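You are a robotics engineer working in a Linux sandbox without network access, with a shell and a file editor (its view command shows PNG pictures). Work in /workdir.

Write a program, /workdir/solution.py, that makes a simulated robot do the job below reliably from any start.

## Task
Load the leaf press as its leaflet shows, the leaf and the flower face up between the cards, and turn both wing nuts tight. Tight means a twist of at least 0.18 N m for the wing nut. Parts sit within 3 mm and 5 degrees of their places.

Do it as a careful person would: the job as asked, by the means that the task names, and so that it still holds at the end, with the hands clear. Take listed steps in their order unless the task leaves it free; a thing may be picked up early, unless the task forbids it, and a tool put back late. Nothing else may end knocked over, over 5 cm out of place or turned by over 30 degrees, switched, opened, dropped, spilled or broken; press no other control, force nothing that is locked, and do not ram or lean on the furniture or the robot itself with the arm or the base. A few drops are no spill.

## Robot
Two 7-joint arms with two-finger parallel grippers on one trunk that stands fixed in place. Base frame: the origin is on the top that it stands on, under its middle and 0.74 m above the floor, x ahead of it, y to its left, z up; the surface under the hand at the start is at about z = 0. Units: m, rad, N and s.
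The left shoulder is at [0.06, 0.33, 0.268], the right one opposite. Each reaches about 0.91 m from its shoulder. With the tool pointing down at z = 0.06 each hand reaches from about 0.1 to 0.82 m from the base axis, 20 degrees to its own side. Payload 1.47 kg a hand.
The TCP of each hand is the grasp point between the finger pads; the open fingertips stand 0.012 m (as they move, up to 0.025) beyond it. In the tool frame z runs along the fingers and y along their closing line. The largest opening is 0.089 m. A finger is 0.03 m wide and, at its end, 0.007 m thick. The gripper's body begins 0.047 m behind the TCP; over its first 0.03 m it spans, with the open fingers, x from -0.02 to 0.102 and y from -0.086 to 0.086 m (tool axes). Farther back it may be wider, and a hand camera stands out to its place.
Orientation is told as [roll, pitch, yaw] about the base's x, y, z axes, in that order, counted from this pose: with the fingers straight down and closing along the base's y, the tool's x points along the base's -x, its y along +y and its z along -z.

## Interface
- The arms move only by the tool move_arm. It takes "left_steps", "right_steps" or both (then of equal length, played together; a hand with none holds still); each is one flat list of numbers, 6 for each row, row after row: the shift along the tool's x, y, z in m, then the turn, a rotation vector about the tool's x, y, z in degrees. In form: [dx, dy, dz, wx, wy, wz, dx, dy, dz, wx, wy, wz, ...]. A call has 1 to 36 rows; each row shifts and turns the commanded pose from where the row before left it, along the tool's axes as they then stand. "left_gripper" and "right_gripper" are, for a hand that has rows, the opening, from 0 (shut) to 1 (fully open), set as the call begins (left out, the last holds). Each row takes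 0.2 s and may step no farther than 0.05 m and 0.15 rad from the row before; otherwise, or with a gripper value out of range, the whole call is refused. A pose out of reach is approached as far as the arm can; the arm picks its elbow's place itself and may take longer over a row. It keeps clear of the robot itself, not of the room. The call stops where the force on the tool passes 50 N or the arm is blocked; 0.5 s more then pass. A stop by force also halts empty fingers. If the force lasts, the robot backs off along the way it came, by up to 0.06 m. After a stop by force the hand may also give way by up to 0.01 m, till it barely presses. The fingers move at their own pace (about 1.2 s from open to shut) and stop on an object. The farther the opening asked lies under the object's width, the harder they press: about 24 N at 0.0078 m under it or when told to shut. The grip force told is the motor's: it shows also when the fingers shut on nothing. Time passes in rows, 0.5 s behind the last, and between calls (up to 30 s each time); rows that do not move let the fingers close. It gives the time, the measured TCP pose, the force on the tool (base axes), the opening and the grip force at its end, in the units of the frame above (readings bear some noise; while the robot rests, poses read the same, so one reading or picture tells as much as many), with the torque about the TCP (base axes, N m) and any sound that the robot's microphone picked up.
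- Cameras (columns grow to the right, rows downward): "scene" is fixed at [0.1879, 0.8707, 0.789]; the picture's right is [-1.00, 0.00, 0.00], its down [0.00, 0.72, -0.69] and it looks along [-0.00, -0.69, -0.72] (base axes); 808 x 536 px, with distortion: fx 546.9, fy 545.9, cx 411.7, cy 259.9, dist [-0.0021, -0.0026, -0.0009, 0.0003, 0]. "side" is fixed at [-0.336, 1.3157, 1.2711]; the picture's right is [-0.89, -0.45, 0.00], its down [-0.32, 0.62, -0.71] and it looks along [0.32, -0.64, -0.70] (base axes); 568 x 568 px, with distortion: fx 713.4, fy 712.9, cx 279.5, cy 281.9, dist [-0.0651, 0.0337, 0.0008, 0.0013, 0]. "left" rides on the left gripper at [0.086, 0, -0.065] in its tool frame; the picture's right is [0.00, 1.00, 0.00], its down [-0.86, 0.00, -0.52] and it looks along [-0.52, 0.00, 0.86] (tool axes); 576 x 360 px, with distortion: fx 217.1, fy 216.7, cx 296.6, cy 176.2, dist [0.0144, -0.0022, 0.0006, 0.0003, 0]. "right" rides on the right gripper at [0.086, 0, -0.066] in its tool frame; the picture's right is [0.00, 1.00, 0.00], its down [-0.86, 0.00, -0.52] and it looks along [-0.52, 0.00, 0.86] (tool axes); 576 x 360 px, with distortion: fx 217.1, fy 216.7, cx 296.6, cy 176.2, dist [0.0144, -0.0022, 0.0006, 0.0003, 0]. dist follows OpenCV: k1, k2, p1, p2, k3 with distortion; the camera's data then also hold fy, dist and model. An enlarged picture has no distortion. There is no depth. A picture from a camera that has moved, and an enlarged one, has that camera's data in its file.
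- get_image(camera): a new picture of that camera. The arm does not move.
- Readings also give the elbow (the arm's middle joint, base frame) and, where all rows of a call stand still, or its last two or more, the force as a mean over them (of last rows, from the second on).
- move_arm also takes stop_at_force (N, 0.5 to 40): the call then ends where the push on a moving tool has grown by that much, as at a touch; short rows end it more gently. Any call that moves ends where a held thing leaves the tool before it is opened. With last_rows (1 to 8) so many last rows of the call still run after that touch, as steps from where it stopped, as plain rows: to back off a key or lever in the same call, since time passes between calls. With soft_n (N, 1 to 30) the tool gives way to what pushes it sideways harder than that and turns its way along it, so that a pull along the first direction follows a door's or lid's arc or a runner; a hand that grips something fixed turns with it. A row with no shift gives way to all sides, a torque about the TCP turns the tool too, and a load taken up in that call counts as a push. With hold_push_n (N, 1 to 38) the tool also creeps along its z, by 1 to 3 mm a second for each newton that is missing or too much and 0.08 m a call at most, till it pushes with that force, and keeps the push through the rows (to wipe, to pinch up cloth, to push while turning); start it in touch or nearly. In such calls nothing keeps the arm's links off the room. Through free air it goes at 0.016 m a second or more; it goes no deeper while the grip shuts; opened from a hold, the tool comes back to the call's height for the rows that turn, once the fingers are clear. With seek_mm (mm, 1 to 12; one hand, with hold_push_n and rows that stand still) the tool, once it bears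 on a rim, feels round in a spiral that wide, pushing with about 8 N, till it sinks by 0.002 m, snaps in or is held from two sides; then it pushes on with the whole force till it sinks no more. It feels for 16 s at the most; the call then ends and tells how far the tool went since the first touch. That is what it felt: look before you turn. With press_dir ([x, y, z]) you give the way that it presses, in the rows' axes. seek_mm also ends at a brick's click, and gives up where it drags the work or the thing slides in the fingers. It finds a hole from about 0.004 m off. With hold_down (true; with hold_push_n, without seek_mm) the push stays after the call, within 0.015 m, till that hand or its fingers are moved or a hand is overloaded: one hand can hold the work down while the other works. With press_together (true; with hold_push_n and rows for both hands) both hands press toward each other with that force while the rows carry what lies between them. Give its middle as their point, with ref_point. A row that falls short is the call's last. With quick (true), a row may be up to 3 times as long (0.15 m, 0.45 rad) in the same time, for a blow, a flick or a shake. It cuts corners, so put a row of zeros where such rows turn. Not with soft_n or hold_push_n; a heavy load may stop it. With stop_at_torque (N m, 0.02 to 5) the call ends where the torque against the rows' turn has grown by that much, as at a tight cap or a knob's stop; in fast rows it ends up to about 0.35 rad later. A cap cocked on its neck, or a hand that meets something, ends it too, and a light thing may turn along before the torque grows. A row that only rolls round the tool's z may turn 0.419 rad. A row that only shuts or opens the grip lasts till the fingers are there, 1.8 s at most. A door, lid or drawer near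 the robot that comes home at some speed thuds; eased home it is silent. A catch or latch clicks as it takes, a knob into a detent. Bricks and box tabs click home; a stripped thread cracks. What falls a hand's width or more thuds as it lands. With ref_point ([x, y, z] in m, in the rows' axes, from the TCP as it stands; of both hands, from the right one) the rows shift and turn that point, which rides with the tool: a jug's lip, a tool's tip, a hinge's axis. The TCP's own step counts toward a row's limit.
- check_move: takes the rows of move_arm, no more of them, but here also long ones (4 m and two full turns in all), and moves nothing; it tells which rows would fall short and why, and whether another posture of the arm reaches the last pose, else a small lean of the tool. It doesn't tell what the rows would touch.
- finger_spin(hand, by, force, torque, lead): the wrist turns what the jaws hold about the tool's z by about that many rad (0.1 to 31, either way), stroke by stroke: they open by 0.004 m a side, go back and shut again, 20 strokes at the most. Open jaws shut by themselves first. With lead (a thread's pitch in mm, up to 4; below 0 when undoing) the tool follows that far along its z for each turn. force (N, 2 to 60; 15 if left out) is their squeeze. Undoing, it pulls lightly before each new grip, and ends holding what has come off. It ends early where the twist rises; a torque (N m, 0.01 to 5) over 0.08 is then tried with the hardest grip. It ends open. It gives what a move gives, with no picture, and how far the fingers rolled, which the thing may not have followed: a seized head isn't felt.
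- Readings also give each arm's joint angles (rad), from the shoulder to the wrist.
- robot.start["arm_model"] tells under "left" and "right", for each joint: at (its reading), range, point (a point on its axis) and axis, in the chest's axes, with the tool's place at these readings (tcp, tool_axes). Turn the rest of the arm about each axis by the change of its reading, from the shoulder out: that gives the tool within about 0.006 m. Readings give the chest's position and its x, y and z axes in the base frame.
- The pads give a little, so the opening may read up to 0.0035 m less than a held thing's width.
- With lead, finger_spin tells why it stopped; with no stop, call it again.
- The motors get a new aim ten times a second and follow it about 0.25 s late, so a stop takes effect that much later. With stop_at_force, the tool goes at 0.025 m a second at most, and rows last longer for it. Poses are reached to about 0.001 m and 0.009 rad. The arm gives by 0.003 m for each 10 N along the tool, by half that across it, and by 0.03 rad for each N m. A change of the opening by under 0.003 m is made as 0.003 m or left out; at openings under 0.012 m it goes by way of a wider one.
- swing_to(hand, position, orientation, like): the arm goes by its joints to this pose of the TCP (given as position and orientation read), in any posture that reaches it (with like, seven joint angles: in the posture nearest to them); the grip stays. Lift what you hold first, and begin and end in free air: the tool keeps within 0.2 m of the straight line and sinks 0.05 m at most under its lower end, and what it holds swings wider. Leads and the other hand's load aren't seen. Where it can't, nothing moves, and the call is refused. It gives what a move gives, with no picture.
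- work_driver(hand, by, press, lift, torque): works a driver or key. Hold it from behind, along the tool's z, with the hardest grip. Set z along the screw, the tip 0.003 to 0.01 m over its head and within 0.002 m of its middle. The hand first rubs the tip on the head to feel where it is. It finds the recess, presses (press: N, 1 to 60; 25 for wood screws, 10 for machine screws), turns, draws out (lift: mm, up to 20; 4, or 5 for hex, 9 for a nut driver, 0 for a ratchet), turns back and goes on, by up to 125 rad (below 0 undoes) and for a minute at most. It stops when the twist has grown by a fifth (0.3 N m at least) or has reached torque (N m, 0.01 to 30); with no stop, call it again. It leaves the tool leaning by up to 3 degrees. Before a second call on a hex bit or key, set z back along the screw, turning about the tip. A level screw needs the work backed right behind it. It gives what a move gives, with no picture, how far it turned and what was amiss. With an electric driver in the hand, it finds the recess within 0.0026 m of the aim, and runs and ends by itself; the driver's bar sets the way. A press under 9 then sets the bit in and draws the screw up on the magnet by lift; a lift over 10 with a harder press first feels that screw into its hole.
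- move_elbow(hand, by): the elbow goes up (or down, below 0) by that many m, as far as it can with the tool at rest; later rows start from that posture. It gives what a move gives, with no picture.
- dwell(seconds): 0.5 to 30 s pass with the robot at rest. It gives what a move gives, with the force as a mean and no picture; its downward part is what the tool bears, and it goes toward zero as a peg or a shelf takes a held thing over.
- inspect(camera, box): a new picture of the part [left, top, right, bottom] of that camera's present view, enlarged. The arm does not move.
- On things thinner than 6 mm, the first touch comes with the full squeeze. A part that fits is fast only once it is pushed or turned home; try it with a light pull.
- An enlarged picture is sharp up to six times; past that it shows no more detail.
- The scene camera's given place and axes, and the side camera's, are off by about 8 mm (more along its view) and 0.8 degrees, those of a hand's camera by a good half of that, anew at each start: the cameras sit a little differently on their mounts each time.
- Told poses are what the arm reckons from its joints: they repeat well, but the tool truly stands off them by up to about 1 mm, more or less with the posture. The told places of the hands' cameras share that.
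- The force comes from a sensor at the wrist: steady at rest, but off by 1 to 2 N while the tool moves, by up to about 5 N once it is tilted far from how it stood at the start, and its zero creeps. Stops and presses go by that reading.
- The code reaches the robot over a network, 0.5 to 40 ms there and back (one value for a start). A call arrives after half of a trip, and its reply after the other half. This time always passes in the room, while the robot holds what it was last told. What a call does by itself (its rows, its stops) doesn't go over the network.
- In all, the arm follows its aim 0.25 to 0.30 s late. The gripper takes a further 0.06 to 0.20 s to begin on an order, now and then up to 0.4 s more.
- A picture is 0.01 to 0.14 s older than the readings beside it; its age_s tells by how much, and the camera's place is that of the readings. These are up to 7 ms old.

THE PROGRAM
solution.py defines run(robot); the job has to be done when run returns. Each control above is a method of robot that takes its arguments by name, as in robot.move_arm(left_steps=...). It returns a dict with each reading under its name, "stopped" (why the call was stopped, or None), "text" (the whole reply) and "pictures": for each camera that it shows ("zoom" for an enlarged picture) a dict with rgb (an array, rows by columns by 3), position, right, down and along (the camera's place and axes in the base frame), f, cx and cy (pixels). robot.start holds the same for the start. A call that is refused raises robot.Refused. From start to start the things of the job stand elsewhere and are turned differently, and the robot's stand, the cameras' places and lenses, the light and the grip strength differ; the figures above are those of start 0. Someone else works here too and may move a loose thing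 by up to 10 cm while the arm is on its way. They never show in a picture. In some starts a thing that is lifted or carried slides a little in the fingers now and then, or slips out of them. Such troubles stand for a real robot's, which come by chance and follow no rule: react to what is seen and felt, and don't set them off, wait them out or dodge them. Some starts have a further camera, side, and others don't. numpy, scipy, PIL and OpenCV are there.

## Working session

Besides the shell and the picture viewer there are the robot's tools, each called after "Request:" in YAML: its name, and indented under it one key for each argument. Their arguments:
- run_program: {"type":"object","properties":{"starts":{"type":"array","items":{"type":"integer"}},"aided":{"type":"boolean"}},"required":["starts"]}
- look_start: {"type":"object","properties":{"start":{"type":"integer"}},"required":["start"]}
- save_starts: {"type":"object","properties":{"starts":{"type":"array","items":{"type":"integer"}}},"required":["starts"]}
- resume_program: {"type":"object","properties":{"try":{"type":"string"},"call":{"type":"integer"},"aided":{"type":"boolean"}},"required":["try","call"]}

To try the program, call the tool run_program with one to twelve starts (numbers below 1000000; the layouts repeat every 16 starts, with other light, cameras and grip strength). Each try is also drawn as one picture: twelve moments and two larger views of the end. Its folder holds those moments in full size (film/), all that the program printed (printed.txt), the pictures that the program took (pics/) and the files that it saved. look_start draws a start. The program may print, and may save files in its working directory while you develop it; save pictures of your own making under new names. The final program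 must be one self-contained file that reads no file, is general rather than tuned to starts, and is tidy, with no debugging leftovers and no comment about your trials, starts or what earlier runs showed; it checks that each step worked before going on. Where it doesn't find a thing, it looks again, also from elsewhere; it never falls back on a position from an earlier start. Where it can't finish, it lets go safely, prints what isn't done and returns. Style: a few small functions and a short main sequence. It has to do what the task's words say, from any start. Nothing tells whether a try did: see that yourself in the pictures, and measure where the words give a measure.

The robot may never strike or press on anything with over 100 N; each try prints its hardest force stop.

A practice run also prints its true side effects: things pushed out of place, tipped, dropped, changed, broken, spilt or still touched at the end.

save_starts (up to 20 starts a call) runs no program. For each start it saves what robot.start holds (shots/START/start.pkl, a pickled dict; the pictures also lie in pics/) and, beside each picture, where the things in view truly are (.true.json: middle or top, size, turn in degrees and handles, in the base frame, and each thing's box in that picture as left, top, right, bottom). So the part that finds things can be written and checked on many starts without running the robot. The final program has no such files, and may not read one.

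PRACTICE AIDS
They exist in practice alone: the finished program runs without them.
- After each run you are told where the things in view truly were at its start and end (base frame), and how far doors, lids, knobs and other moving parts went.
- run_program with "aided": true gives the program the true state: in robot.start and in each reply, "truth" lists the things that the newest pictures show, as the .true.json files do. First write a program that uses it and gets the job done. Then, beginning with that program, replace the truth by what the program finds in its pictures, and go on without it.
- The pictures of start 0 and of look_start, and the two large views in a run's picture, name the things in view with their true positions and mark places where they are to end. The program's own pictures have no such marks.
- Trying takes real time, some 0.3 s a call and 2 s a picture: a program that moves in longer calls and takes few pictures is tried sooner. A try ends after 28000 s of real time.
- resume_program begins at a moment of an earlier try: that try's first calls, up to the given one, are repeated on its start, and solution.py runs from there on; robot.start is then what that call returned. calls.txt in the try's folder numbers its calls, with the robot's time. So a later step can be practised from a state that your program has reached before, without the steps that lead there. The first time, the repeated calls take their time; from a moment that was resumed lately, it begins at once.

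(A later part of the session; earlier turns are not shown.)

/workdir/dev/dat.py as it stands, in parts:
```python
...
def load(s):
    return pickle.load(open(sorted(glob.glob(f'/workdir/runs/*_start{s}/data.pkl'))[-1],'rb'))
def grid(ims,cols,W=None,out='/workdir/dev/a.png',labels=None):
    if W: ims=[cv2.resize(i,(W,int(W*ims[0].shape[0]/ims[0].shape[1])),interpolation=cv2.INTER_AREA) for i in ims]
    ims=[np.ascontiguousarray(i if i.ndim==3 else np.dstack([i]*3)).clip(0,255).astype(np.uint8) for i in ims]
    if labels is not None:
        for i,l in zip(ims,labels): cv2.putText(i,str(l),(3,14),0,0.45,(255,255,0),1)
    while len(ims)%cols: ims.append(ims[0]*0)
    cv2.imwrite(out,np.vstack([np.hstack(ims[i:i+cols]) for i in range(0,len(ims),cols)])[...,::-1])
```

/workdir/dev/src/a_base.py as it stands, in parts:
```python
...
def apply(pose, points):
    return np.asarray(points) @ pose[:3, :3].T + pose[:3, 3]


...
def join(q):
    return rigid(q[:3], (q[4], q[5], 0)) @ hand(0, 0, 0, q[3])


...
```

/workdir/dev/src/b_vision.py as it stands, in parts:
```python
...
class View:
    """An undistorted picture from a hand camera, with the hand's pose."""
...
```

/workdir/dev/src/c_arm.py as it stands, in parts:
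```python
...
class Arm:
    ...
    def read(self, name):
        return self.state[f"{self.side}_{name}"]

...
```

```bash
cd /workdir; cat dev/src/c_arm.py
```

```text
# ---------------------------------------------------------------- arms

class Arm:
    """One arm with its hand camera. It keeps track of the commanded pose, so that goals can be given as poses."""

    def __init__(self, robot, side):
        self.robot, self.side, self.state = robot, side, robot.start
        self.sign = 1 if side == "left" else -1
        self.foot = np.array(robot.start["arm_model"][side]["point"][0][:2])
        self.lens = robot.start["pictures"][side]
        self.aim = self.pose()
        self.mount = inv(self.aim) @ camera_pose(self.lens)
        self.lane_span = (-0.6, 0.6)
        self.calibrated = self.parked = False
        self.taken_from = None

    def read(self, name):
        return self.state[f"{self.side}_{name}"]

    def pose(self):
        turn = Rotation.from_euler("xyz", self.read("orientation")).as_rotvec()
        return rigid(self.read("position"), turn) @ np.diag([-1.0, 1, -1, 1])

    def bearing(self, point):
        return np.arctan2(point[1] - self.foot[1], point[0] - self.foot[0])

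    def radius(self, pose):
        return norm(pose[:2, 3] - self.foot)

    def twist(self, pose):
        """About how far the wrist is turned from the middle of its range at this pose."""
        q = split(pose)
        return wrap(q[3] - self.bearing(q))

    def unwound(self, pose, twist=0.0):
        """The pose as from split, with the azimuth counted the way the wrist turns."""
        q = split(pose)
        q[3] = self.bearing(q) + twist + wrap(self.twist(pose) - twist)
        return q

    def here(self):
        return self.unwound(self.aim, self.sign * self.read("joint angles")[6])

    def rows(self, poses):
        steps = [inv(a) @ b for a, b in zip([self.aim] + poses, poses)]
        return [float(value) for step in steps
                for value in (*step[:3, 3], *Rotation.from_matrix(step[:3, :3]).as_rotvec(degrees=True))]

    def error(self, pose):
        error = split(pose) - split(self.pose())
        error[3] = wrap(error[3])
        return error

    def resync(self, slack=1.0):
        """Bring the tracked pose within the arm's accuracy of the measured one."""
        limit = slack * np.array([0.00055] * 3 + [0.006] * 3)
        self.aim = join(split(self.pose()) + np.clip(self.error(self.aim), -limit, limit))

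    def follow(self, poses, **options):
        """Move along the poses. True if a stop asked for in the options ended the move early."""
        self.parked = False
        for first in range(0, len(poses), 36):
            part = poses[first:first + 36]
            self.state = self.robot.move_arm(**{f"{self.side}_steps": self.rows(part)}, **options)
            self.aim = part[-1]
            self.resync()
            stopped = self.state["stopped"] or ""
            note(self, options)
            if "as was asked" in stopped:
                return True
            if stopped or "out of reach" in self.state["text"]:
                raise Mishap(f"the {self.side} arm stopped short: {stopped or 'out of reach'}")
        return False

    def go(self, goal):
        self.follow(between([self.here(), self.unwound(goal)], 0.035, 0.13) + [goal] * 2)

    def settle(self, goal):
        """Go to the goal as exactly as the arm can."""
        for _ in range(4):
            self.go(goal)
            error = abs(self.error(goal))
            if error[:3].max() < 0.0006 and error[3] < 0.005:
                break
            self.resync(0.6)

    def feel(self, shift, force=5.0, step=0.0015):
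        """Shift the hand slowly, stopping at a touch. Gives the distance that is left."""
        start, goal = self.here(), rigid(shift) @ self.aim
        touched = self.follow(between([start, start + (*shift, 0, 0, 0)], step, 0.1), stop_at_force=force)
        return max(self.error(goal)[:3] @ shift / norm(shift), 0.0) if touched else 0.0

    def rise(self, by):
        self.go(flat(0, 0, by) @ self.aim)

    def grip(self, opening):
        self.follow([self.aim], **{f"{self.side}_gripper": float(min(opening / FULL_OPENING, 1))})

    def holds(self):
        return self.read("gripper_force") > 4 and self.read("grip_width") > 0.0008

    def route(self, goal, height):
        """Waypoints to the goal at a safe height; long ways and wide turns lead along the lane."""
        start, end = self.here(), self.unwound(goal)
        up, over = start.copy(), end.copy()
        up[2], over[2] = max(start[2], height), max(end[2], height)
        if norm((end - start)[:2]) < 0.1 and norm((end - start)[3:]) < 0.3:
            return [start, up, over, end]
        lane = [np.array([LANE_X, np.clip(q[1], *self.lane_span), q[2], q[3], 0, 0]) for q in (up, over)]
        for q in lane:
            q[3] = np.clip(q[3], self.bearing(q) - 2.7, self.bearing(q) + 2.7)
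        return [start, up, *lane, over, end]

    def reaches(self, goal, height=CARRY_HEIGHT):
        poses = between(self.route(goal, height), 0.15, 0.6)[-36:] or [goal]
        try:
            return "fall short" not in self.robot.check_move(**{f"{self.side}_steps": self.rows(poses)})["text"]
        except self.robot.Refused:
            return False

    def travel(self, goal, height=LOOK_HEIGHT):
        self.follow(between(self.route(goal, height), 0.035, 0.13) + [goal] * 2)
        if self.read("elbow")[2] < 0.42:
            self.state = self.robot.move_elbow(hand=self.side, by=0.2)
            self.resync()
            log('elbow',self.read('elbow'),self.read('joint angles'),self.state['text'][-200:])

    def park(self):
        if not self.parked:
            self.travel(hand(0.285, self.sign * 0.72, SURVEY_HEIGHT + 0.02, self.sign), SURVEY_HEIGHT)
            self.parked = True

    def look(self, point=None, reach=0.0):
        """The camera's whole view, or an enlarged one of what lies within reach of a point."""
        size = np.array(self.lens["rgb"].shape[1::-1])
        box = np.r_[0, 0, size]
        if point is not None:
            seen = apply(inv(self.pose() @ self.mount), point)
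            pixel = self.lens["f"] * seen[:2] / seen[2] + (self.lens["cx"], self.lens["cy"])
            half = np.minimum(max(1.2 * self.lens["f"] * reach / seen[2], 30) * np.array([1.6, 1]), size / 2)
            pixel = np.clip(pixel, half, size - half)
            box = np.r_[pixel - half, pixel + half]
        return keep(View(self.robot.inspect(camera=self.side, box=[int(value) for value in box])["pictures"]["zoom"], self))
```

```bash
cd /workdir; cat dev/src/d_job.py; cat dev/src/f_main.py dev/src/z_debug.py
```

```text
# ---------------------------------------------------------------- the workplace

class Bench:
    """The arms and what is known of the things on the table."""

    def __init__(self, robot):
        self.arms = [Arm(robot, "left"), Arm(robot, "right")]
        self.things = []  # what lies about loose
        self.slots = []  # where layers lay on their rests
        self.press = self.leaflets = None
        self.stack = []
        self.tight = []  # the ends of the press (1, -1) whose nuts are done
        self.tried = Counter()
        self.surveys = 0

    @property
    def stack_top(self):
        return SIZE["base"][2] + sum(SIZE[kind][2] for kind in self.stack)

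    def stud(self, end):
        return apply(self.press.pose, (end * STUD_X, 0, STUD_TOP - SIZE["base"][2]))

    def loose(self, kind):
        """The things of a kind that are not yet part of the press."""
        if kind == "nut":
            def fitted(pose):
                return pose[2, 3] > 0.03 and any(apart(pose, flat(*self.stud(end))) < 0.03 for end in self.tight)
        else:
            def fitted(pose):
                return apart(pose, self.press.pose) < 0.025 and abs(pose[:3, 0] @ self.press.pose[:3, 0]) > 0.995
        return [thing for thing in self.things if thing.kind == kind and not fitted(thing.pose)]

    def use(self, arm):
        for other in self.arms:
            if other is not arm:
                other.park()

    def gaps(self, points, skip=None):
        """How far the points stay from the leaflets and from each known thing."""
        beside = abs(points[:, 1:2] - self.leaflets[:, 1]) < 0.03
        ahead = np.where(beside, self.leaflets[:, 0], 1).min(1) + 0.5 * points[:, 2] - points[:, 0]
        gaps = [ahead.min()]
        for thing in self.things + [self.press]:
            if thing is not skip:
                local = apply(inv(thing.pose), points)
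                if thing.kind == "nut":
                    local = points - nut_middle(thing.pose)
                    gaps.append(np.maximum(norm(local[:, :2], axis=1) - 0.018, local[:, 2] - 0.009).min())
                else:
                    top = STUD_TOP - SIZE["base"][2] if thing is self.press else 0
                    sideways = (abs(local[:, :2]) - np.array(SIZE[thing.kind][:2]) / 2).max(1)
                    gaps.append(np.maximum(sideways, local[:, 2] - top).min())
        return np.array(gaps)

    def crowding(self, pose, opening, skip=None):
        """A cost for how near the hand comes to other things at this pose."""
        return np.maximum(0.018 - self.gaps(apply(pose, hand_points(opening)), skip), 0).sum()

    def choose(self, options, purpose):
        """Of (cost, poses, plan) take the cheapest whose poses one arm reaches, and clear the way for that arm.
        Choices that were made before for the same purpose count as dearer."""
        ranked = []
        for (cost, poses, plan), arm in product(options, self.arms):
            twists, radii = [abs(arm.twist(pose)) for pose in poses], np.array([arm.radius(pose) for pose in poses])
            if max(twists) < 2.85 and radii.max() < 0.71:
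                key = (purpose, arm.side, *np.round(split(poses[0]) / (0.03, 0.03, 1, 0.7, 0.2, 0.2)))
                cost += 0.002 * max(twists) + 0.02 * abs(radii - 0.42).max() + 0.002 * arm.parked
                ranked.append((cost + 0.004 * self.tried[key], key, arm, poses, plan))
        for _, key, arm, poses, plan in sorted(ranked, key=lambda item: item[0])[:120]:
            self.use(arm)
            if all(arm.reaches(pose) for pose in poses):
                self.tried[key] += 1
                log('choose',purpose,arm.side,_,split(poses[0]))
                return arm, plan
        raise Mishap(f"no hand reaches to {purpose}")


def survey(bench):
    """Look over the table from high up, each time from other places, and list what lies there."""
    x, shift, lean = ((0.36, 0, 0.17), (0.4, 0.09, 0.22), (0.31, -0.07, 0.17))[bench.surveys % 3]
    bench.surveys += 1
    views = []
    for arm in bench.arms:
        bench.use(arm)
        for y in (0.05, 0.3, 0.55):
            arm.travel(hand(x, arm.sign * y + shift, SURVEY_HEIGHT - 0.02, 0, lean), SURVEY_HEIGHT - 0.02)
            arm.grip(FULL_OPENING)
            views.append(arm.look())
    slabs = find_slabs(views)
    for arm in bench.arms:
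        if not arm.calibrated:
            calibrate(bench, arm, slabs)
    slabs = find_slabs(views)
    find_press(bench, slabs)
    if bench.leaflets is None:
        bench.leaflets = find_leaflets(views)
        layers = [slab.pose for slab in slabs if slab.kind != "base"]
        bench.slots = [flat(*slab.pose[:2, 3], REST_TOP, yaw_of(slab.pose)) for slab in slabs
                       if slab.kind not in ("base", "board")]
        for arm in bench.arms:
            arm.lane_span = (min(pose[1, 3] for pose in layers) + 0.1, max(pose[1, 3] for pose in layers) - 0.1)
    bench.things = [slab for slab in slabs if slab.kind != "base"] + find_nuts(views, bench.press, bench.stack_top)
    bench.things = [thing for kind in ("card", "leaf", "flower", "board", "nut") for thing in bench.loose(kind)]
    log('survey',[(t.kind,*np.round(t.pose[:3,3]*1e3).astype(int).tolist(),int(np.degrees(yaw_of(t.pose)))) for t in bench.things+[bench.press]],bench.leaflets[bench.leaflets[:,0].argmin()])


def find_press(bench, slabs):
    """Take the bare base, or else the slab nearest to where the press stood, for the press."""
    if bench.stack:
        slabs = sorted(slabs, key=lambda slab: apart(slab.pose, bench.press.pose))
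        slabs = [slab for slab in slabs if slab.kind in ("base", bench.stack[-1])
                 and apart(slab.pose, bench.press.pose) < 0.15]
    else:
        slabs = [slab for slab in slabs if slab.kind == "base"]
    if slabs:
        pose = flat(*slabs[0].pose[:2, 3], SIZE["base"][2], yaw_of(slabs[0].pose))
        bench.press = Thing("base", facing(pose, bench.press.pose[:3, 0] if bench.stack else (1, 0, 0)))
    elif bench.press is None:
        raise Mishap("the press base was not seen")


def calibrate(bench, arm, slabs):
    """Find how the hand's camera truly sits, by looking at a card or blotter from all sides."""
    slabs = [slab for slab in slabs if slab.kind in ("card", "leaf", "flower")]
    if not slabs:
        raise Mishap("no card was seen")
    slab = min(slabs, key=lambda slab: abs(arm.radius(slab.pose) - 0.42) + 0.1 * (slab.kind != "card"))
    pose = flat(*slab.pose[:2, 3], REST_TOP + SIZE[slab.kind][2], yaw_of(slab.pose))
    bench.use(arm)
    views = []
    poses = [pose @ hand(0, 0, 0, turn) @ flat(-back, 0, -height) for turn in np.arange(4) * PI / 2
             for back, height in (((0, 0.08), (0.01, 0.16)) if round(turn / PI * 2) % 2 == 0 else ((0.08, 0.13),))]
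    for goal in sorted(poses, key=lambda goal: round(arm.twist(goal), 1)):
        if abs(arm.twist(goal)) < 2.85 and arm.reaches(goal):
            arm.travel(goal)
            views.append(arm.look(pose[:3, 3], 0.085))
    if len(views) < 3:
        raise Mishap("the card cannot be seen from enough sides")
    arm.mount, arm.calibrated = solve_mount(views, Thing(slab.kind, pose)), True


def persist(bench, what, step, *arguments):
    """Repeat a step until it reports that it is done; after a mishap let go, and look over the table again."""
    look_again = False
    for _ in range(TRIES):
        try:
            if look_again:
                let_go(bench)
                survey(bench)
            look_again = False
            if step(bench, *arguments):
                log('DONE',what,bench.arms[0].state['t'],bench.arms[1].state['t'])
                checkpoint(bench)
                return
        except Mishap as mishap:
            print(f"{what}: {mishap}")
            look_again = True
    raise Unfinished(what)


def let_go(bench):
    """Put back what a hand still holds, and lift the hands clear."""
    for arm in bench.arms:
        origin, arm.taken_from = arm.taken_from, None
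        if origin is not None and arm.holds():
            put_down(arm, origin)
        elif not arm.parked:
            if arm.read("gripper_force") > 4:
                arm.grip(arm.read("grip_width") + 0.008)
            arm.rise(max(LOOK_HEIGHT - arm.aim[2, 3], 0))


# ---------------------------------------------------------------- taking and putting

def take(arm, goal, width, spare):
    """Bring the open fingers down to the goal and close them on something of this width. They may stop short
    of the goal by the spare distance, on the table or a rest."""
    arm.grip(min(width + 0.012, FULL_OPENING))
    approach = goal[:3, 2]
    arm.go(rigid(-0.07 * approach) @ goal)
    if arm.feel(0.04 * approach, 6, 0.004):
        raise Mishap("something is in the hand's way")
    arm.settle(rigid(-0.03 * approach) @ goal)
    short = arm.feel(0.03 * approach)
    if short > spare:
        raise Mishap("the fingers came down on something")
    if short:
        arm.go(rigid(-0.0012 * approach) @ arm.aim)
    arm.grip(max(width - 0.006, 0))
    arm.follow([arm.aim])
    log('took',arm.read('grip_width'),arm.read('gripper_force'),short,arm.read('contact_force'))
    if not arm.holds() or abs(arm.read("grip_width") - width) > 0.004:
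        raise Mishap("the fingers did not close on the part")
    arm.taken_from = arm.pose()


def carry(arm, goal):
    arm.travel(goal, CARRY_HEIGHT)
    if not arm.holds():
        raise Mishap("the part slipped out")


def release(arm):
    arm.taken_from = None
    arm.grip(arm.read("grip_width") + 0.012)
    arm.rise(max(CARRY_HEIGHT - arm.aim[2, 3], 0.03))


def put_down(arm, goal):
    """Carry the load over the goal, lower it until it is there or touches, and let go."""
    carry(arm, flat(0, 0, 0.05) @ goal)
    arm.feel((0, 0, -0.05), 4)
    release(arm)


def slab_grasps(slab):
    """(cost, hand pose in the slab's frame) for ways to take a slab by its long edges; the plain ones come first."""
    _, width, thickness = SIZE[slab.kind]
    offsets = (0, 0.03, -0.03) + ((0.06, -0.06) if thickness > 0.01 else ())
    leans = (0, 0.26, -0.26) + ((0.52, -0.45) if thickness > 0.01 else ())
    for offset, lean, azimuth in product(offsets, leans, (0, PI)):
        depth = min(0.0068, slab.pose[2, 3] - 0.015 * abs(np.sin(lean)) - 0.0007)
        yield 0.15 * abs(offset) + 0.03 * abs(lean), hand(offset, 0, -depth, azimuth, lean) @ flat(0, 0, -fingertip(width))


def is_plain(grasp):
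    return abs(grasp[0, 3]) < 1e-6 and abs(grasp[0, 2]) < 1e-6


def lookout(goal):
    """Where the hand stands to look at what it will take at the goal."""
    return goal @ flat(0, 0, -0.11)


def take_slab(bench, arm, slab, grasp):
    """Look at the slab from close by and take it."""
    for _ in range(3):
        arm.travel(lookout(slab.pose @ grasp))
        arm.grip(FULL_OPENING)
        before, slab.pose = slab.pose, fit_lying(arm.look(slab.pose[:3, 3], 0.095), slab)
        if apart(before, slab.pose) < 0.008 and before[:3, 2] @ slab.pose[:3, 2] > 0.995:
            break
    goal = slab.pose @ grasp
    lowest = apply(goal, hand_points(SIZE[slab.kind][1]))[:, 2].min()
    goal = flat(0, 0, max(0.0005 - lowest, 0)) @ goal
    take(arm, goal, SIZE[slab.kind][1], 0.004)
    arm.rise(0.03)


def shift_slab(bench, slab, places):
    """Move a slab to the best of (cost, pose) that can be reached, taking it wherever the fingers find room."""
    opening = SIZE[slab.kind][1] + 0.012
    options = [(cost + place_cost + bench.crowding(slab.pose @ grasp, opening, slab)
                + bench.crowding(place @ grasp, opening, slab),
                [slab.pose @ grasp, lookout(slab.pose @ grasp), place @ grasp], (grasp, place))
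               for cost, grasp in slab_grasps(slab) for place_cost, place in places]
    arm, (grasp, place) = bench.choose(options, f"shift the {slab.kind}")
    take_slab(bench, arm, slab, grasp)
    put_down(arm, place @ inv(slab.pose) @ arm.taken_from)
    slab.pose = place


# ---------------------------------------------------------------- the press

def cramped(bench, pose):
    """By how much a press at this pose stands too near to the arms' columns or the trunk for the hands to work."""
    studs = apply(pose, [(STUD_X, 0, 0), (-STUD_X, 0, 0)])[:, :2]
    return max(0.16 - norm(studs, axis=1).min(),
               *[max(0.225 - arm.radius(pose), 0.2 - norm(studs - arm.foot, axis=1).min()) for arm in bench.arms], 0)


def make_room(bench):
    """Move the base a little if it stands where the hands cannot work on it."""
    if cramped(bench, bench.press.pose) < 0.02:
        return True
    outline = np.array(list(product(np.linspace(-0.105, 0.105, 15), (-0.036, 0, 0.036), (-0.015,))))
    places = []
    for dx, dy, turn in product(np.arange(-0.02, 0.11, 0.01), np.arange(-0.08, 0.09, 0.01), np.arange(-0.6, 0.7, 0.15)):
        pose = flat(dx, dy, 0) @ bench.press.pose @ flat(0, 0, 0, turn)
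        if cramped(bench, pose) < 0.018:
            gaps = bench.gaps(apply(pose, outline), bench.press)
            if gaps.min() > 0.012:
                places.append((cramped(bench, pose) + np.maximum(0.035 - gaps, 0).sum()
                               + 0.2 * np.hypot(dx, dy) + 0.01 * abs(turn), pose))
    if not places:
        return True
    places = sorted(places, key=lambda item: item[0])[:3]
    log('room',[(c,p[:2,3],yaw_of(p)) for c,p in places])
    shift_slab(bench, bench.press, places + [(cost, pose) for cost, pose in places[:0]])
    bench.press.pose = facing(bench.press.pose, (1, 0, 0))
    return True


def sight_press(bench, arm, azimuth):
    """Measure the press's pose by its free studs, with the hand over its middle. Gives the view of the whole."""
    press = bench.press
    for _ in range(2):
        arm.travel(hand(*press.pose[:2, 3], LOOK_HEIGHT, azimuth))
        arm.grip(FULL_OPENING)
        view = arm.look(press.pose[:3, 3], 0.11)
        found = outlines(view, SIZE["base"], press.pose[:3, 3], 0.03, 0.55)
        if not found:
            raise Mishap("the press is not where it was")
        before, press.pose = press.pose, facing(found[0][1], press.pose[:3, 0])
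        azimuth += wrap(yaw_of(press.pose) - yaw_of(before))
        if abs(apply(inv(before), press.pose[:3, 3])[1]) < 0.006:
            break
    arm.go(hand(*arm.aim[:2, 3], CARRY_HEIGHT + 0.01, azimuth))
    near = 1 if arm.aim[:3, 0] @ press.pose[:3, 0] > 0 else -1
    tips = {}
    for end, reach in ((near, 0.018), (-near, 0.008)):
        tips[end] = find_stud(arm.look(bench.stud(end), reach + 0.004), bench.stud(end), reach)
        if tips[end] is None:
            raise Mishap("a stud was not seen")
        if end == near:
            press.pose = rigid(tips[end] - bench.stud(end)) @ press.pose
    along = tips[1] - tips[-1]
    log('press',tips[near],norm(along),np.degrees(np.arctan2(along[1],along[0])))
    if abs(norm(along) - 2 * STUD_X) > 0.005:
        raise Mishap("the studs are not as far apart as they should be")
    press.pose = flat(*tips[near][:2], SIZE["base"][2], np.arctan2(along[1], along[0])) @ flat(-near * STUD_X, 0, 0)
    return view


def seat_of(bench, kind):
    """The pose of the next layer once it lies in the press."""
    return flat(0, 0, bench.stack_top + SIZE[kind][2] - SIZE["base"][2]) @ bench.press.pose


def layer_is_in(bench, kind):
    """Whether the layer lies on top of the stack with both studs through it."""
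    over = [(0, [bench.press.pose @ hand(0, 0, LOOK_HEIGHT - SIZE["base"][2], turn)], turn) for turn in (0, PI)]
    arm, turn = bench.choose(over, f"check layer {len(bench.stack) + 1}")
    view = sight_press(bench, arm, yaw_of(bench.press.pose) + turn)
    seat = seat_of(bench, kind)
    match, pose = fit_slab(view, seat, SIZE[kind], (1, 1, 0, 0, 0, 1), (0.0025, 0.002), bright=False)
    log('check',classify(view,seat).kind,match,(inv(seat)@pose)[:2,3]*1e3)
    return classify(view, seat).kind == kind and match > 0.5 and apart(pose, seat) < 0.0025


def pose_in_hand(arm, kind, guess):
    """The pose of the held layer in the tool frame."""
    view = arm.look(apply(arm.pose() @ guess, (0, 0, 0)) + 0.07 * arm.pose()[:3, 0], 0.035)
    match, pose = fit_slab(view, view.tool @ guess, SIZE[kind], (1, 1, 1, 0, 1, 1), (0.008, 0.004, 0.002), bright=False)
    log('in hand',match,(inv(guess)@inv(view.tool)@pose)[:3,3]*1e3,Rotation.from_matrix((inv(guess)@inv(view.tool)@pose)[:3,:3]).as_rotvec()*1e3, (inv(view.tool)@pose)[:3,3]*1e3)
    if match < 0.6:
        raise Mishap(f"the {kind} does not sit right in the fingers")
    return inv(view.tool) @ pose


def thread_layer(bench, arm, kind, seat, held):
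    """Lower the held layer over the studs and let it go just above the stack."""
    hover = flat(0, 0, STUD_TOP + 0.008 - bench.stack_top) @ seat
    carry(arm, flat(0, 0, 0.01) @ hover @ inv(held))
    for _ in range(3):
        held = pose_in_hand(arm, kind, held)
        arm.settle(hover @ inv(held))
        near = 1 if arm.aim[:3, 0] @ bench.press.pose[:3, 0] > 0 else -1
        v=arm.look(bench.stud(near),0.006); find_stud(v,bench.stud(near),0.002); hole=apply(arm.pose()@held,[(STUD_X,0,0),(-STUD_X,0,0)]); log('holes',[(min((h-bench.stud(e) for e in (1,-1)),key=norm)*1e3) for h in hole])
        overhang = max(fingertip(SIZE[kind][1]) - held[2, 3] - SIZE[kind][2], 0)
        left = arm.feel((0, 0, bench.stack_top + overhang + 0.001 - STUD_TOP - 0.008))
        log('lowered',left,arm.read('contact_force'),arm.read('moment'))
        if left < 0.005:
            v=arm.look(bench.stud(near),0.006); find_stud(v,bench.stud(near),0.002)
            release(arm)
            return
        arm.go(flat(0, 0, 0.01) @ hover @ inv(held))
    raise Mishap(f"the {kind} does not go over the studs")


def add_layer(bench, kind):
    """Put the next layer into the press. A layer that cannot be taken by its middle is first laid on a free slot."""
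    if bench.tried[kind, len(bench.stack)] and layer_is_in(bench, kind):
        bench.stack.append(kind)
        return True
    options, seat = [], seat_of(bench, kind)
    for slab in bench.loose(kind):
        for cost, grasp in slab_grasps(slab):
            cost += bench.crowding(slab.pose @ grasp, SIZE[kind][1] + 0.012, slab)
            poses = [slab.pose @ grasp, lookout(slab.pose @ grasp)]
            if is_plain(grasp):
                for turn, extra in ((0, 0), (PI, 0.05 * (kind in ("leaf", "flower")))):
                    goal = seat @ flat(0, 0, 0, turn) @ grasp
                    options.append((cost + extra, poses + [goal, lookout(goal)], (slab, grasp, turn)))
            elif bench.stack:
                options.append((cost + 0.003, poses, (slab, grasp, None)))
    if not options:
        raise Mishap(f"no {kind} was seen")
    arm, (slab, grasp, turn) = bench.choose(options, f"take layer {len(bench.stack) + 1}")
    if turn is None:
        free = [flat(0, 0, SIZE[kind][2]) @ slot for slot in bench.slots
                if all(apart(slot, thing.pose) > 0.05 for thing in bench.things)]
        shift_slab(bench, slab, [(max(0.26 - min(other.radius(slot) for other in bench.arms), 0) / 5, slot @ flat(0, 0, 0, turn))
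                                 for slot in free for turn in (0, PI)])
        return False
    sight_press(bench, arm, split(seat @ flat(0, 0, 0, turn) @ grasp)[3])
    take_slab(bench, arm, slab, grasp)
    bench.things.remove(slab)
    bench.tried[kind, len(bench.stack)] += 1
    thread_layer(bench, arm, kind, seat_of(bench, kind) @ flat(0, 0, 0, turn), inv(arm.taken_from) @ slab.pose)
    if not layer_is_in(bench, kind):
        raise Mishap(f"the {kind} does not lie in the press")
    bench.stack.append(kind)
    return True


def nut_middle(pose):
    return apply(pose, (0, 0, 0.008))


def first_look(bench):
    survey(bench)
    return True


def run(robot):
    bench = Bench(robot)
    try:
        for arm in bench.arms:
            arm.park()
        persist(bench, "finding the parts", first_look)
        persist(bench, "making room", make_room)
        for number, kind in enumerate(ORDER, 1):
            persist(bench, f"layer {number} ({kind})", add_layer, kind)
    except Unfinished as step:
        print(f"Not done: {step} and all after it.")
    let_go(bench)
    for arm in bench.arms:
        arm.park()


import pickle, os
np.set_printoptions(precision=4,suppress=True,linewidth=200)
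VIEWS=[]
def fmt(a):
    if isinstance(a,(float,np.floating)): return '%.4g'%a
    if isinstance(a,(list,tuple)): return '['+' '.join(fmt(x) for x in a)+']'
    return str(a)
def log(*a):
    with open('log.txt','a') as f: f.write(' '.join(fmt(x) for x in a)+'\n')
def note(arm,options):
    r=arm.state; ex=[l[:200] for l in r['text'].split('\n') if not l.startswith(('t:','left_','right_','chest','stopped')) and 'joints allow' not in l]
    if r['stopped'] or ex or arm.read('elbow')[2]<0.33: log(' *',r['t'],arm.side,split(arm.pose()),arm.read('contact_force'),'elb',arm.read('elbow')[2],(r['stopped'] or '')[:130],ex)
def keep(v):
    VIEWS.append(dict(rgb=v.rgb.astype(np.uint8),f=v.focal,c=v.centre,tool=v.tool,mount=v.arm.mount,side=v.arm.side,t=v.arm.state['t'])); log('pic',len(VIEWS)-1); pickle.dump(VIEWS[-1],open('v%03d.pkl'%(len(VIEWS)-1),'wb')); return v
def checkpoint(bench):
    t=max(a.state['t'] for a in bench.arms)
    d={k:v for k,v in bench.__dict__.items() if k not in('arms','things','press')}; d['things']=[(t_.kind,t_.pose) for t_ in bench.things]; d['press']=bench.press.pose
    d['arms']=[{k:v for k,v in a.__dict__.items() if k not in('robot','state')} for a in bench.arms]
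    pickle.dump(d,open('cp_%d_%d.pkl'%(len(bench.stack),len(bench.tight)),'wb'))
def restore(robot,path):
    d=pickle.load(open(path,'rb')); b=Bench.__new__(Bench); b.__dict__.update(d); b.things=[Thing(*t) for t in d['things']]; b.press=Thing('base',d['press']); b.arms=[]
    for s in d['arms']:
        a=Arm.__new__(Arm); a.__dict__.update(s); a.robot=robot; a.state=robot.dwell(seconds=0.5); a.resync(); b.arms.append(a)
    return b
```

```bash
cd /workdir; ls runs; ls runs/016_start0; cat runs/016_start0/log.txt | cut -c1-220 | head -70; cat dev/dat.py; cat dev/lg.sh; cat dev/mont.py; cat dev/lay.py
```

```text
002_start1
003_start8
004_start8
005_start0
006_start0
007_start0
008_start11
009_start12
010_start12
011_start16
011_start17
011_start18
011_start19
011_start20
011_start21
011_start22
011_start23
012_start24
012_start25
012_start26
012_start27
012_start28
012_start29
012_start30
012_start31
013_start12
014_start0
015_start0
016_start0
calls.txt
film
film.png
log.txt
pics
printed.txt
solution.py
v000.pkl
v001.pkl
v002.pkl
v003.pkl
v004.pkl
v005.pkl
v006.pkl
v007.pkl
v008.pkl
v009.pkl
v010.pkl
v011.pkl
v012.pkl
v013.pkl
v014.pkl
v015.pkl
v016.pkl
v017.pkl
v018.pkl
v019.pkl
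v020.pkl
v021.pkl
v022.pkl
v023.pkl
v024.pkl
v025.pkl
v026.pkl
v027.pkl
v028.pkl
v029.pkl
v030.pkl
v031.pkl
v032.pkl
v033.pkl
v034.pkl
v035.pkl
v036.pkl
v037.pkl
v038.pkl
v039.pkl
v040.pkl
v041.pkl
v042.pkl
v043.pkl
v044.pkl
v045.pkl
v046.pkl
v047.pkl
v048.pkl
v049.pkl
v050.pkl
v051.pkl
v052.pkl
v053.pkl
v054.pkl
v055.pkl
v056.pkl
v057.pkl
v058.pkl
v059.pkl
v060.pkl
v061.pkl
v062.pkl
v063.pkl
v064.pkl
v065.pkl
v066.pkl
v067.pkl
v068.pkl
v069.pkl
v070.pkl
v071.pkl
v072.pkl
v073.pkl
v074.pkl
v075.pkl
v076.pkl
v077.pkl
v078.pkl
v079.pkl
v080.pkl
v081.pkl
v082.pkl
v083.pkl
v084.pkl
v085.pkl
v086.pkl
v087.pkl
v088.pkl
v089.pkl
pic 0
pic 1
pic 2
pic 3
pic 4
pic 5
pic 6
pic 7
pic 8
pic 9
pic 10
pic 11
mount [  1.1322   0.6875 -12.2902   0.359   -0.4582   0.9181   1.8079   3.6822  -0.2449] [0.0613 0.1219] 3
pic 12
pic 13
elbow [0.0199 0.3678 0.5608] [0.042 -0.269 -0.763 2.056 -0.047 1.115 -0.703] 8, -0.094, -0.199, 1.794, -0.017, 1.442, -0.038]
right_elbow: [0.068, -0.3549, 0.5651]
chest position: [-0.0002, -0.0001, 0.2681]
chest axes: [[1.0, -0.0001, 0.0], [0.0001, 1.0, 0.0], [0.0, 0.0, 1.0]]
pic 14
pic 15
pic 16
pic 17
pic 18
pic 19
pic 20
pic 21
pic 22
pic 23
mount [ -2.3474   0.9215 -12.5493   0.5321   1.4132  -1.0406   5.4737   2.0759   2.442 ] [0.0643 0.1418] 3
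pic 24
pic 25
elbow [-0.087 0.249 0.5139] [-0.524 -0.775 -0.061 2.484 0.049 1.293 -0.579] .792, -0.096, -0.237, 1.794, -0.024, 1.44, -0.03]
right_elbow: [0.0671, -0.355, 0.565]
chest position: [-0.0002, -0.0001, 0.2681]
chest axes: [[1.0, -0.0001, 0.0], [0.0001, 1.0, 0.0], [0.0, 0.0, 1.0]]
pic 26
pic 27
pic 28
pic 29
pic 30
pic 31
pic 32
pic 33
pic 34
pic 35
mount [  1.1249   0.5929 -12.2312   0.3998  -0.2089  -0.1828   4.1817  -1.2391   0.8017] [0.0545 0.1215] 2
pic 36
pic 37
pic 38
pic 39
pic 40
pic 41
pic 42
pic 43
pic 44
pic 45
pic 46
elbow [0.0669 0.159 0.5119] [1.691 0.456 -0.56 1.751 0.279 1.018 2.227] s: [-0.609, -0.103, -0.412, 1.796, -0.038, 1.44, -0.012]
right_elbow: [0.0621, -0.357, 0.564]
chest position: [-0.0002, -0.0001, 0.2681]
chest axes: [[1.0, 0.0, 0.0], [0.0, 1.0, 0.0], [0.0, 0.0, 1.0]]
pic 47
mount [  0.1797   0.6874 -12.8124   0.3739   0.1893   0.0626   2.1523   3.0359   0.8236] [0.065  0.1403] 3
pic 48
elbow [-0.077 0.3689 0.5291] [0.171 -0.668 -0.283 2.426 -0.169 1.148 -0.024] 609, -0.103, -0.412, 1.796, -0.038, 1.44, -0.012]
right_elbow: [0.062, -0.357, 0.5641]
chest position: [-0.0002, -0.0001, 0.2681]
chest axes: [[1.0, -0.0001, 0.0], [0.0001, 1.0, 0.0], [0.0, 0.0, 1.0]]
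pic 49
import pickle,glob,numpy as np,cv2
def load(s):
    return pickle.load(open(sorted(glob.glob(f'/workdir/runs/*_start{s}/data.pkl'))[-1],'rb'))
def grid(ims,cols,W=None,out='/workdir/dev/a.png',labels=None):
    if W: ims=[cv2.resize(i,(W,int(W*ims[0].shape[0]/ims[0].shape[1])),interpolation=cv2.INTER_AREA) for i in ims]
    ims=[np.ascontiguousarray(i if i.ndim==3 else np.dstack([i]*3)).clip(0,255).astype(np.uint8) for i in ims]
    if labels is not None:
        for i,l in zip(ims,labels): cv2.putText(i,str(l),(3,14),0,0.45,(255,255,0),1)
    while len(ims)%cols: ims.append(ims[0]*0)
    cv2.imwrite(out,np.vstack([np.hstack(ims[i:i+cols]) for i in range(0,len(ims),cols)])[...,::-1])
#!/bin/bash
d=$(ls -d /workdir/runs/*_start$1 | tail -1); grep -v '^pic' $d/log.txt | cut -c1-${C:-210}
import sys,glob,cv2,numpy as np,os
# usage: mont.py run pattern... ; writes dev/a.png
run=sys.argv[1]; cols=int(sys.argv[2]); 
d=sorted(glob.glob(f'runs/{run}*'))[-1] if run!='last' else sorted(glob.glob('runs/*'))[-1]
fs=[]
for a in sys.argv[3:]:
    if '-' in a and a.replace('-','').isdigit():
        lo,hi=map(int,a.split('-'))
        for i in range(lo,hi+1): fs+=sorted(glob.glob(f'{d}/pics/{i:03d}_*.png'))
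    elif a.isdigit(): fs+=sorted(glob.glob(f'{d}/pics/{int(a):03d}_*.png'))
    else: fs+=sorted(glob.glob(f'{d}/{a}'))
W=int(os.environ.get('W',576));H=int(W*360/576)
ims=[]
for f in fs:
    im=cv2.imread(f); k=min(W/im.shape[1],H/im.shape[0]); im=cv2.resize(im,None,fx=k,fy=k,interpolation=cv2.INTER_AREA if k<1 else cv2.INTER_CUBIC)
    o=np.zeros((H,W,3),np.uint8); o[:im.shape[0],:im.shape[1]]=im[:H,:W]; cv2.putText(o,os.path.basename(f)[:-4],(4,16),0,0.5,(0,255,255),1); ims.append(o)
while len(ims)%cols: ims.append(np.zeros((H,W,3),np.uint8))
cv2.imwrite('dev/a.png',np.vstack([np.hstack(ims[i:i+cols]) for i in range(0,len(ims),cols)]))
print(d,len(fs))
import json,glob,numpy as np,cv2
def things(s):
    out={}
    for f in glob.glob(f'/workdir/shots/{s}/pics/*.true.json')+glob.glob(f'/workdir/shots/{s}/*.true.json'):
        for t in json.load(open(f))['things']:
            out[(t['name'],tuple(t['centre']))]=t
    return list(out.values())
if __name__=='__main__':
    ims=[]
    for s in range(16):
        im=np.full((330,660,3),255,np.uint8); k=380
        P=lambda p:(int(330-(p[1]-0.1)*k),int(300-p[0]*k))
        for t in things(s):
            a=np.radians(t['yaw']); c=np.array(t['centre'][:2]); u=np.array([np.cos(a),np.sin(a)]); v=np.array([-u[1],u[0]])
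            pts=[P(c+u*i*t['size'][0]/2+v*j*t['size'][1]/2) for i,j in((1,1),(1,-1),(-1,-1),(-1,1))]
            col={'press base':(0,0,255),'corrugated card':(0,80,160),'leaf blotter':(0,160,0),'flower blotter':(255,100,0),'top board':(160,0,160),'wing nut':(0,180,220)}.get(t['name'],(0,0,0) if t['foot_top_z'][1]>0.06 else (180,180,180))
            cv2.polylines(im,[np.array(pts)],True,col,1,cv2.LINE_AA)
        for y in(0.33,-0.33):
            cv2.circle(im,P((0.06,y)),int(0.063*k),(0,0,0),1); cv2.circle(im,P((0.06,y)),int(0.18*k),(200,200,200),1)
        cv2.circle(im,P((0,0)),int(0.05*k),(0,0,0),1)
        cv2.putText(im,str(s),(5,20),0,0.7,(0,0,0),2); ims.append(im[:,:])
    cv2.imwrite('/workdir/dev/a.png',np.vstack([np.hstack(ims[i:i+3]) if i<15 else np.hstack([ims[15]]+[ims[0]*0+255]*2) for i in range(0,16,3)]))
```

```bash
cd /workdir; cat > dev/off.py <<'E'
import sys,glob,pickle,types,numpy as np,cv2
sys.path.insert(0,'/workdir/dev')
src=''.join(open(f'/workdir/dev/src/{n}.py').read() for n in ('a_base','b_vision','c_arm','d_job'))
try: src+=open('/workdir/dev/src/e_nuts.py').read()
except FileNotFoundError: pass
np.set_printoptions(precision=4,suppress=True,linewidth=200)
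def fmt(a):
    if isinstance(a,(float,np.floating)): return '%.4g'%a
    if isinstance(a,(list,tuple)): return '['+' '.join(fmt(x) for x in a)+']'
    return str(a)
QUIET=[False]
def log(*a):
    if not QUIET[0]: print(' '.join(fmt(x) for x in a))
exec(compile(src,'src','exec'))
from dat import grid
def rundir(r): 
    return sorted(glob.glob(f'/workdir/runs/*_start{r}' if isinstance(r,int) else f'/workdir/runs/{r}*'))[-1]
def mkview(d,mount=None):
    v=View.__new__(View); v.rgb=d['rgb'].astype(np.float32); v.focal=d['f']; v.centre=np.array(d['c']); v.tool=d['tool']
    v.arm=types.SimpleNamespace(mount=d['mount'] if mount is None else mount,side=d['side']); return v
def V(r,i,mount=None):
    return mkview(pickle.load(open(f'{rundir(r)}/v{i:03d}.pkl','rb')),mount)
def pix(v,pts):
    s=apply(inv(v.camera),pts); return v.focal*s[...,:2]/s[...,2:]+v.centre
def draw(v,pose,size,im=None,col=(255,0,0)):
    im=v.rgb.astype(np.uint8).copy() if im is None else im
    p=pix(v,apply(pose,[(a*size[0]/2,b*size[1]/2,0) for a,b in((1,1),(1,-1),(-1,-1),(-1,1))]))
    cv2.polylines(im,[np.round(p*16).astype(np.int32)],True,col,1,cv2.LINE_AA,4); return im
if __name__=='__main__':
    r=sys.argv[1]; r=int(r) if len(r)!=3 or r[0]!='0' else r
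    ids=[]
    for a in sys.argv[3:]:
        lo,_,hi=a.partition('-'); ids+=range(int(lo),int(hi or lo)+1)
    cols=int(sys.argv[2]); grid([V(r,i).rgb for i in ids],cols,min(1500//cols,760),labels=ids)
E
python dev/off.py 016 3 0-11
```

```text
(no output)
```

View /workdir/dev/a.png

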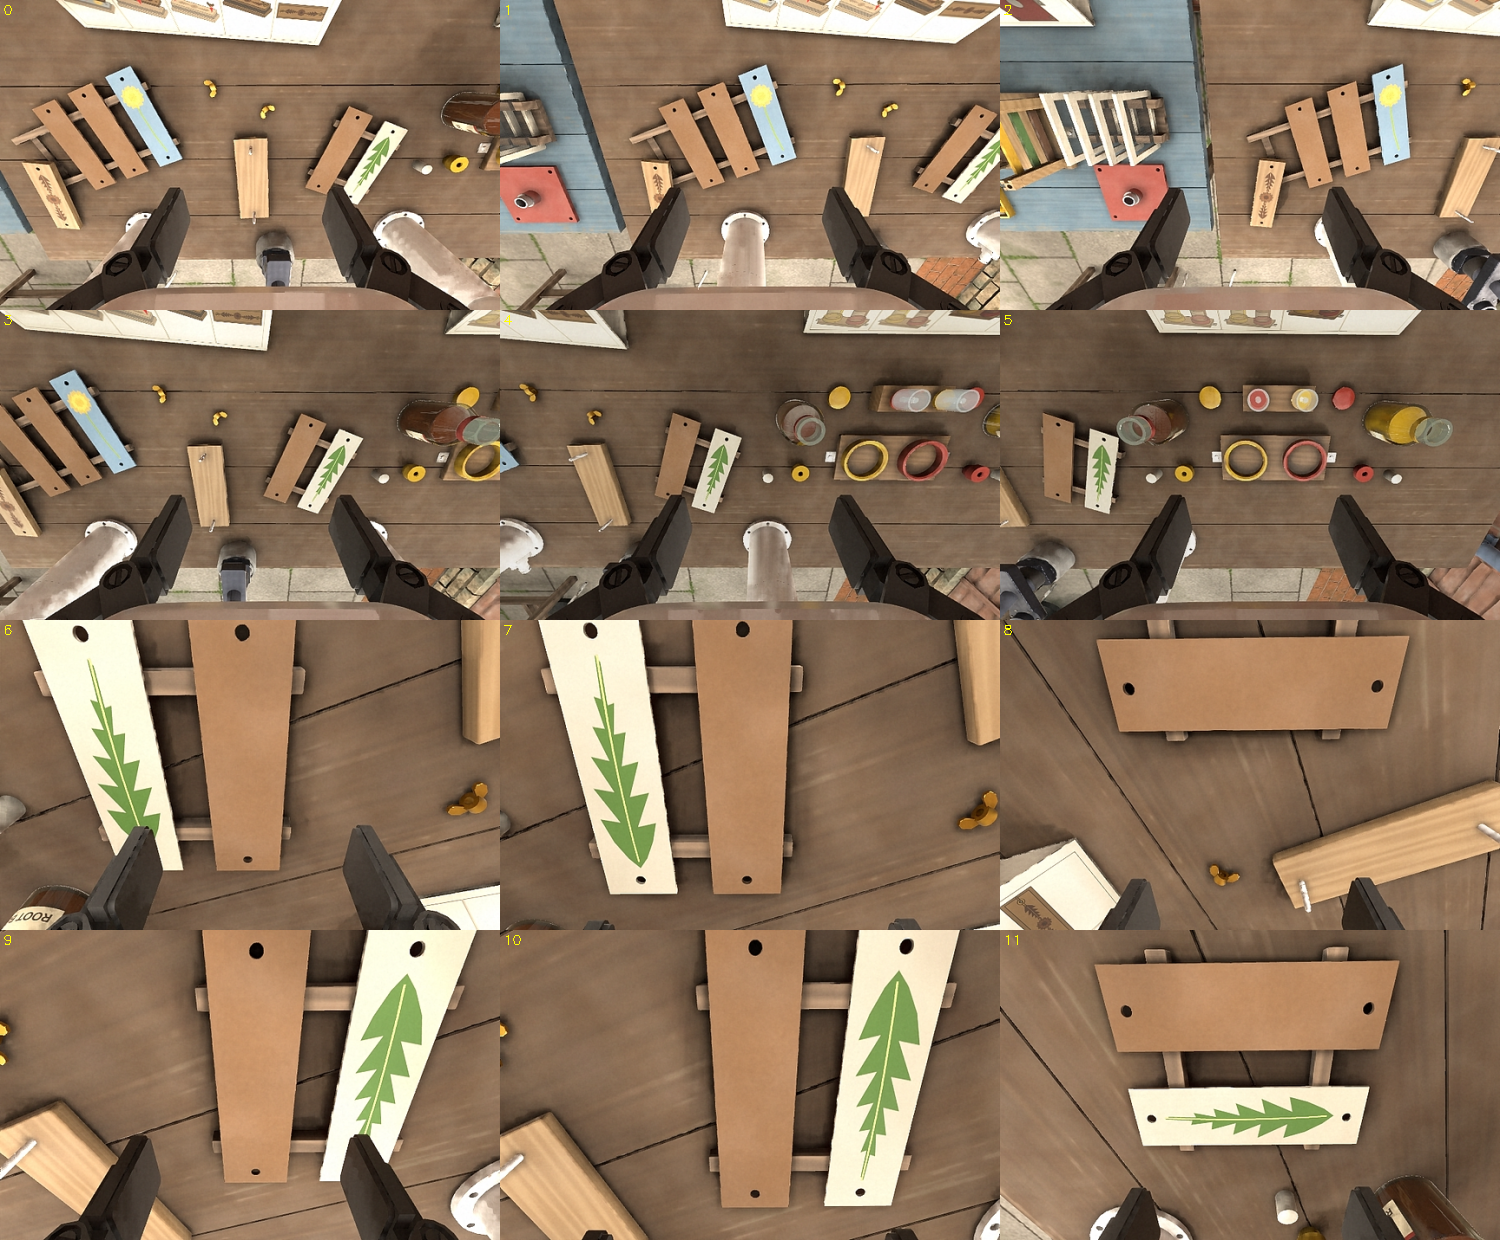

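```bash
cd /workdir; python - <<'E'
import sys; sys.path.insert(0,'dev')
from dat import load
d=load(16)
def show(x,ind=0,dep=0):
    import numpy as np
    if isinstance(x,dict):
        for k,v in x.items():
            print(' '*ind+str(k),type(v).__name__,getattr(v,'shape',len(v) if hasattr(v,'__len__') else v))
            if dep<2 and isinstance(v,(dict,list,tuple)): show(v,ind+2,dep+1)
    elif isinstance(x,(list,tuple)) and x:
        print(' '*ind+'[0]',type(x[0]).__name__)
        if dep<3: show(x[0],ind+2,dep)
show(d)
import pickle
m=pickle.load(open('dev/mounts.pkl','rb')); print(type(m), list(m.items())[:2] if isinstance(m,dict) else m[:2])
print(pickle.load(open('runs/016_start0/v006.pkl','rb'))['rgb'].shape)
E
sed -n 1,200p runs/012_start24/solution.py | grep -n "def run" -A70
```

```text
survey list 6
  [0] dict
    position ndarray (3,)
    right ndarray (3,)
    down ndarray (3,)
    along ndarray (3,)
    f float 217.7
    cx float 294.9
    cy float 175.7
    age_s float 0.078
    rgb ndarray (358, 576, 3)
    tool ndarray (4, 4)
    w float 0.0889
    side str 4
    truth list 16
      [0] dict
        name str 10
        centre list 3
        size list 3
        yaw float 2.0
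        tilt int 0
        foot_top_z list 2
    box list 4
      [0] int
cal list 2
  [0] list
    [0] dict
      position ndarray (3,)
      right ndarray (3,)
      down ndarray (3,)
      along ndarray (3,)
      f float 325.4
      cx float 300.7
      cy float 262.6
      age_s float 0.076
      rgb ndarray (358, 576, 3)
      tool ndarray (4, 4)
      w float 0.0889
      side str 4
      truth list 16
        [0] dict
          name str 10
          centre list 3
          size list 3
          yaw float 2.0
          tilt int 0
          foot_top_z list 2
      box list 4
        [0] int
base list 3
  [0] dict
    position ndarray (3,)
    right ndarray (3,)
    down ndarray (3,)
    along ndarray (3,)
    f float 325.4
    cx float 300.7
    cy float 262.6
    age_s float 0.095
    rgb ndarray (358, 576, 3)
    tool ndarray (4, 4)
    w float 0.0889
    side str 4
    truth list 16
      [0] dict
        name str 10
        centre list 3
        size list 3
        yaw float 2.0
        tilt int 0
        foot_top_z list 2
    box list 4
      [0] int
board list 1
  [0] dict
    position ndarray (3,)
    right ndarray (3,)
    down ndarray (3,)
    along ndarray (3,)
    f float 325.4
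    cx float 300.7
    cy float 262.6
    age_s float 0.074
    rgb ndarray (358, 576, 3)
    tool ndarray (4, 4)
    w float 0.0889
    side str 4
    truth list 16
      [0] dict
        name str 10
        centre list 3
        size list 3
        yaw float 2.0
        tilt int 0
        foot_top_z list 2
    box list 4
      [0] int
nut list 4
  [0] dict
    position ndarray (3,)
    right ndarray (3,)
    down ndarray (3,)
    along ndarray (3,)
    f float 784.2
    cx float 290.1
    cy float 633.2
    age_s float 0.083
    rgb ndarray (358, 576, 3)
    tool ndarray (4, 4)
    w float 0.0889
    side str 5
    truth list 16
      [0] dict
        name str 10
        centre list 3
        size list 3
        yaw float 2.0
        tilt int 0
        foot_top_z list 2
    box list 4
      [0] int
<class 'dict'> [((16, 'left'), array([[ 9.99971746e-01, -6.28557559e-03, -4.12303270e-03,
        -1.21447107e-03],
       [ 6.28220345e-03,  9.99979922e-01, -8.30320469e-04,
         2.68728481e-03],
       [ 4.12816896e-03,  8.04395279e-04,  9.99991156e-01,
        -8.29138691e-04],
       [ 0.00000000e+00,  0.00000000e+00,  0.00000000e+00,
         1.00000000e+00]])), ((16, 'right'), array([[ 0.99995013,  0.00807825,  0.00587235,  0.00406561],
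       [-0.00801499,  0.99991045, -0.01071653,  0.00475089],
       [-0.00595839,  0.01066893,  0.99992533, -0.00244315],
       [ 0.        ,  0.        ,  0.        ,  1.        ]]))]
(358, 576, 3)
49:def run(robot):
50-    L,R=Arm(robot,'left'),Arm(robot,'right'); out={'survey':[],'cal':[],'base':[],'board':[],'nut':[]}
51-    def park(a): a.go(hand_pose([0.285,a.sign*0.72,0.35],a.sign*1.0))
52-    for a in (L,R):
53-        T=a.aim.copy(); T[2,3]=0.35; a.go(T); park(a)
54-    seen={}
55-    def note(p):
56-        for t in p['truth']: seen[(t['name'],round(t['centre'][0],2),round(t['centre'][1],2))]=t
57-        return p
58-    def via(a,T):
59-        q=split(a.aim); g=split(T)
60-        a.go(hand_pose([q[0],q[1],0.2],q[3]),rest=0); a.go(hand_pose([0.3,q[1],0.2],q[3]),rest=0); a.go(hand_pose([0.3,g[1],0.2],g[3]),rest=0); a.go(hand_pose([g[0],g[1],0.2],g[3]),rest=0); a.go(T)
61-    def dist(a,t): return np.linalg.norm(np.array(t['centre'][:2])-a.foot)
62-    def facing(a,t):
63-        az=np.radians(t['yaw'])
64-        return az+PI if abs(wrap(az-a.bearing(t['centre'])))>PI/2 else az
65-    done=set()
66-    for a in (L,R):
67-        for y in (0.55,0.3,0.05):
68-            a.go(hand_pose([0.36,a.sign*y,0.31],0,np.radians(10)))
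69-            out['survey'].append(note(a.pic([0,0,576,360])))
70-        named=lambda n:[t for t in seen.values() if t['name']==n]
71-        t=min(named('corrugated card'),key=lambda t:abs(dist(a,t)-0.35))
72-        c=np.array(t['centre']); az=facing(a,t); v=[]; rel=wrap(az-a.bearing(c))
73-        via(a,hand_pose([c[0],c[1],0.15],az))
74-        for dz,daz,dx in ((0.15,0,0),(0.09,0,0),(0.21,0,-0.03),(0.15,-np.sign(rel)*PI/2,0),(0.15,-np.sign(rel)*min(PI,2.5+abs(rel)),0)):
75-            a.go(hand_pose([c[0]+dx*np.cos(az),c[1]+dx*np.sin(az),dz],az+daz)); v.append(a.pic([96,0,480,240]) if dz>0.1 else a.pic([0,0,576,360]))
76-        out['cal'].append(v)
77-        for n,k in (('press base','base'),('top board','board')):
78-            for t in named(n):
79-                if k in done or not 0.2<dist(a,t)<0.62: continue
80-                done.add(k); c=t['centre']; az=facing(a,t)
81-                via(a,hand_pose([c[0],c[1],0.15],az)); out[k].append(a.pic([96,0,480,240]))
82-                if k=='base':
83-                    a.go(hand_pose([c[0],c[1],0.1],az)); out[k].append(a.pic([248,12,344,72])); out[k].append(a.pic([0,0,576,360]))
84-        if a is R:
85-            for t in named('wing nut'):
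86-                c=t['centre']; via(a,hand_pose([c[0]-0.086,c[1],0.08],0)); out['nut'].append(a.pic([216,0,376,100]))
87-                a.go(hand_pose([c[0]-0.02,c[1],0.08],0)); out['nut'].append(a.pic([216,70,376,170]))
88-        via(a,hand_pose([0.3,a.sign*0.1,0.33],0)); park(a)
89-    pickle.dump(out,open('data.pkl','wb'))
```

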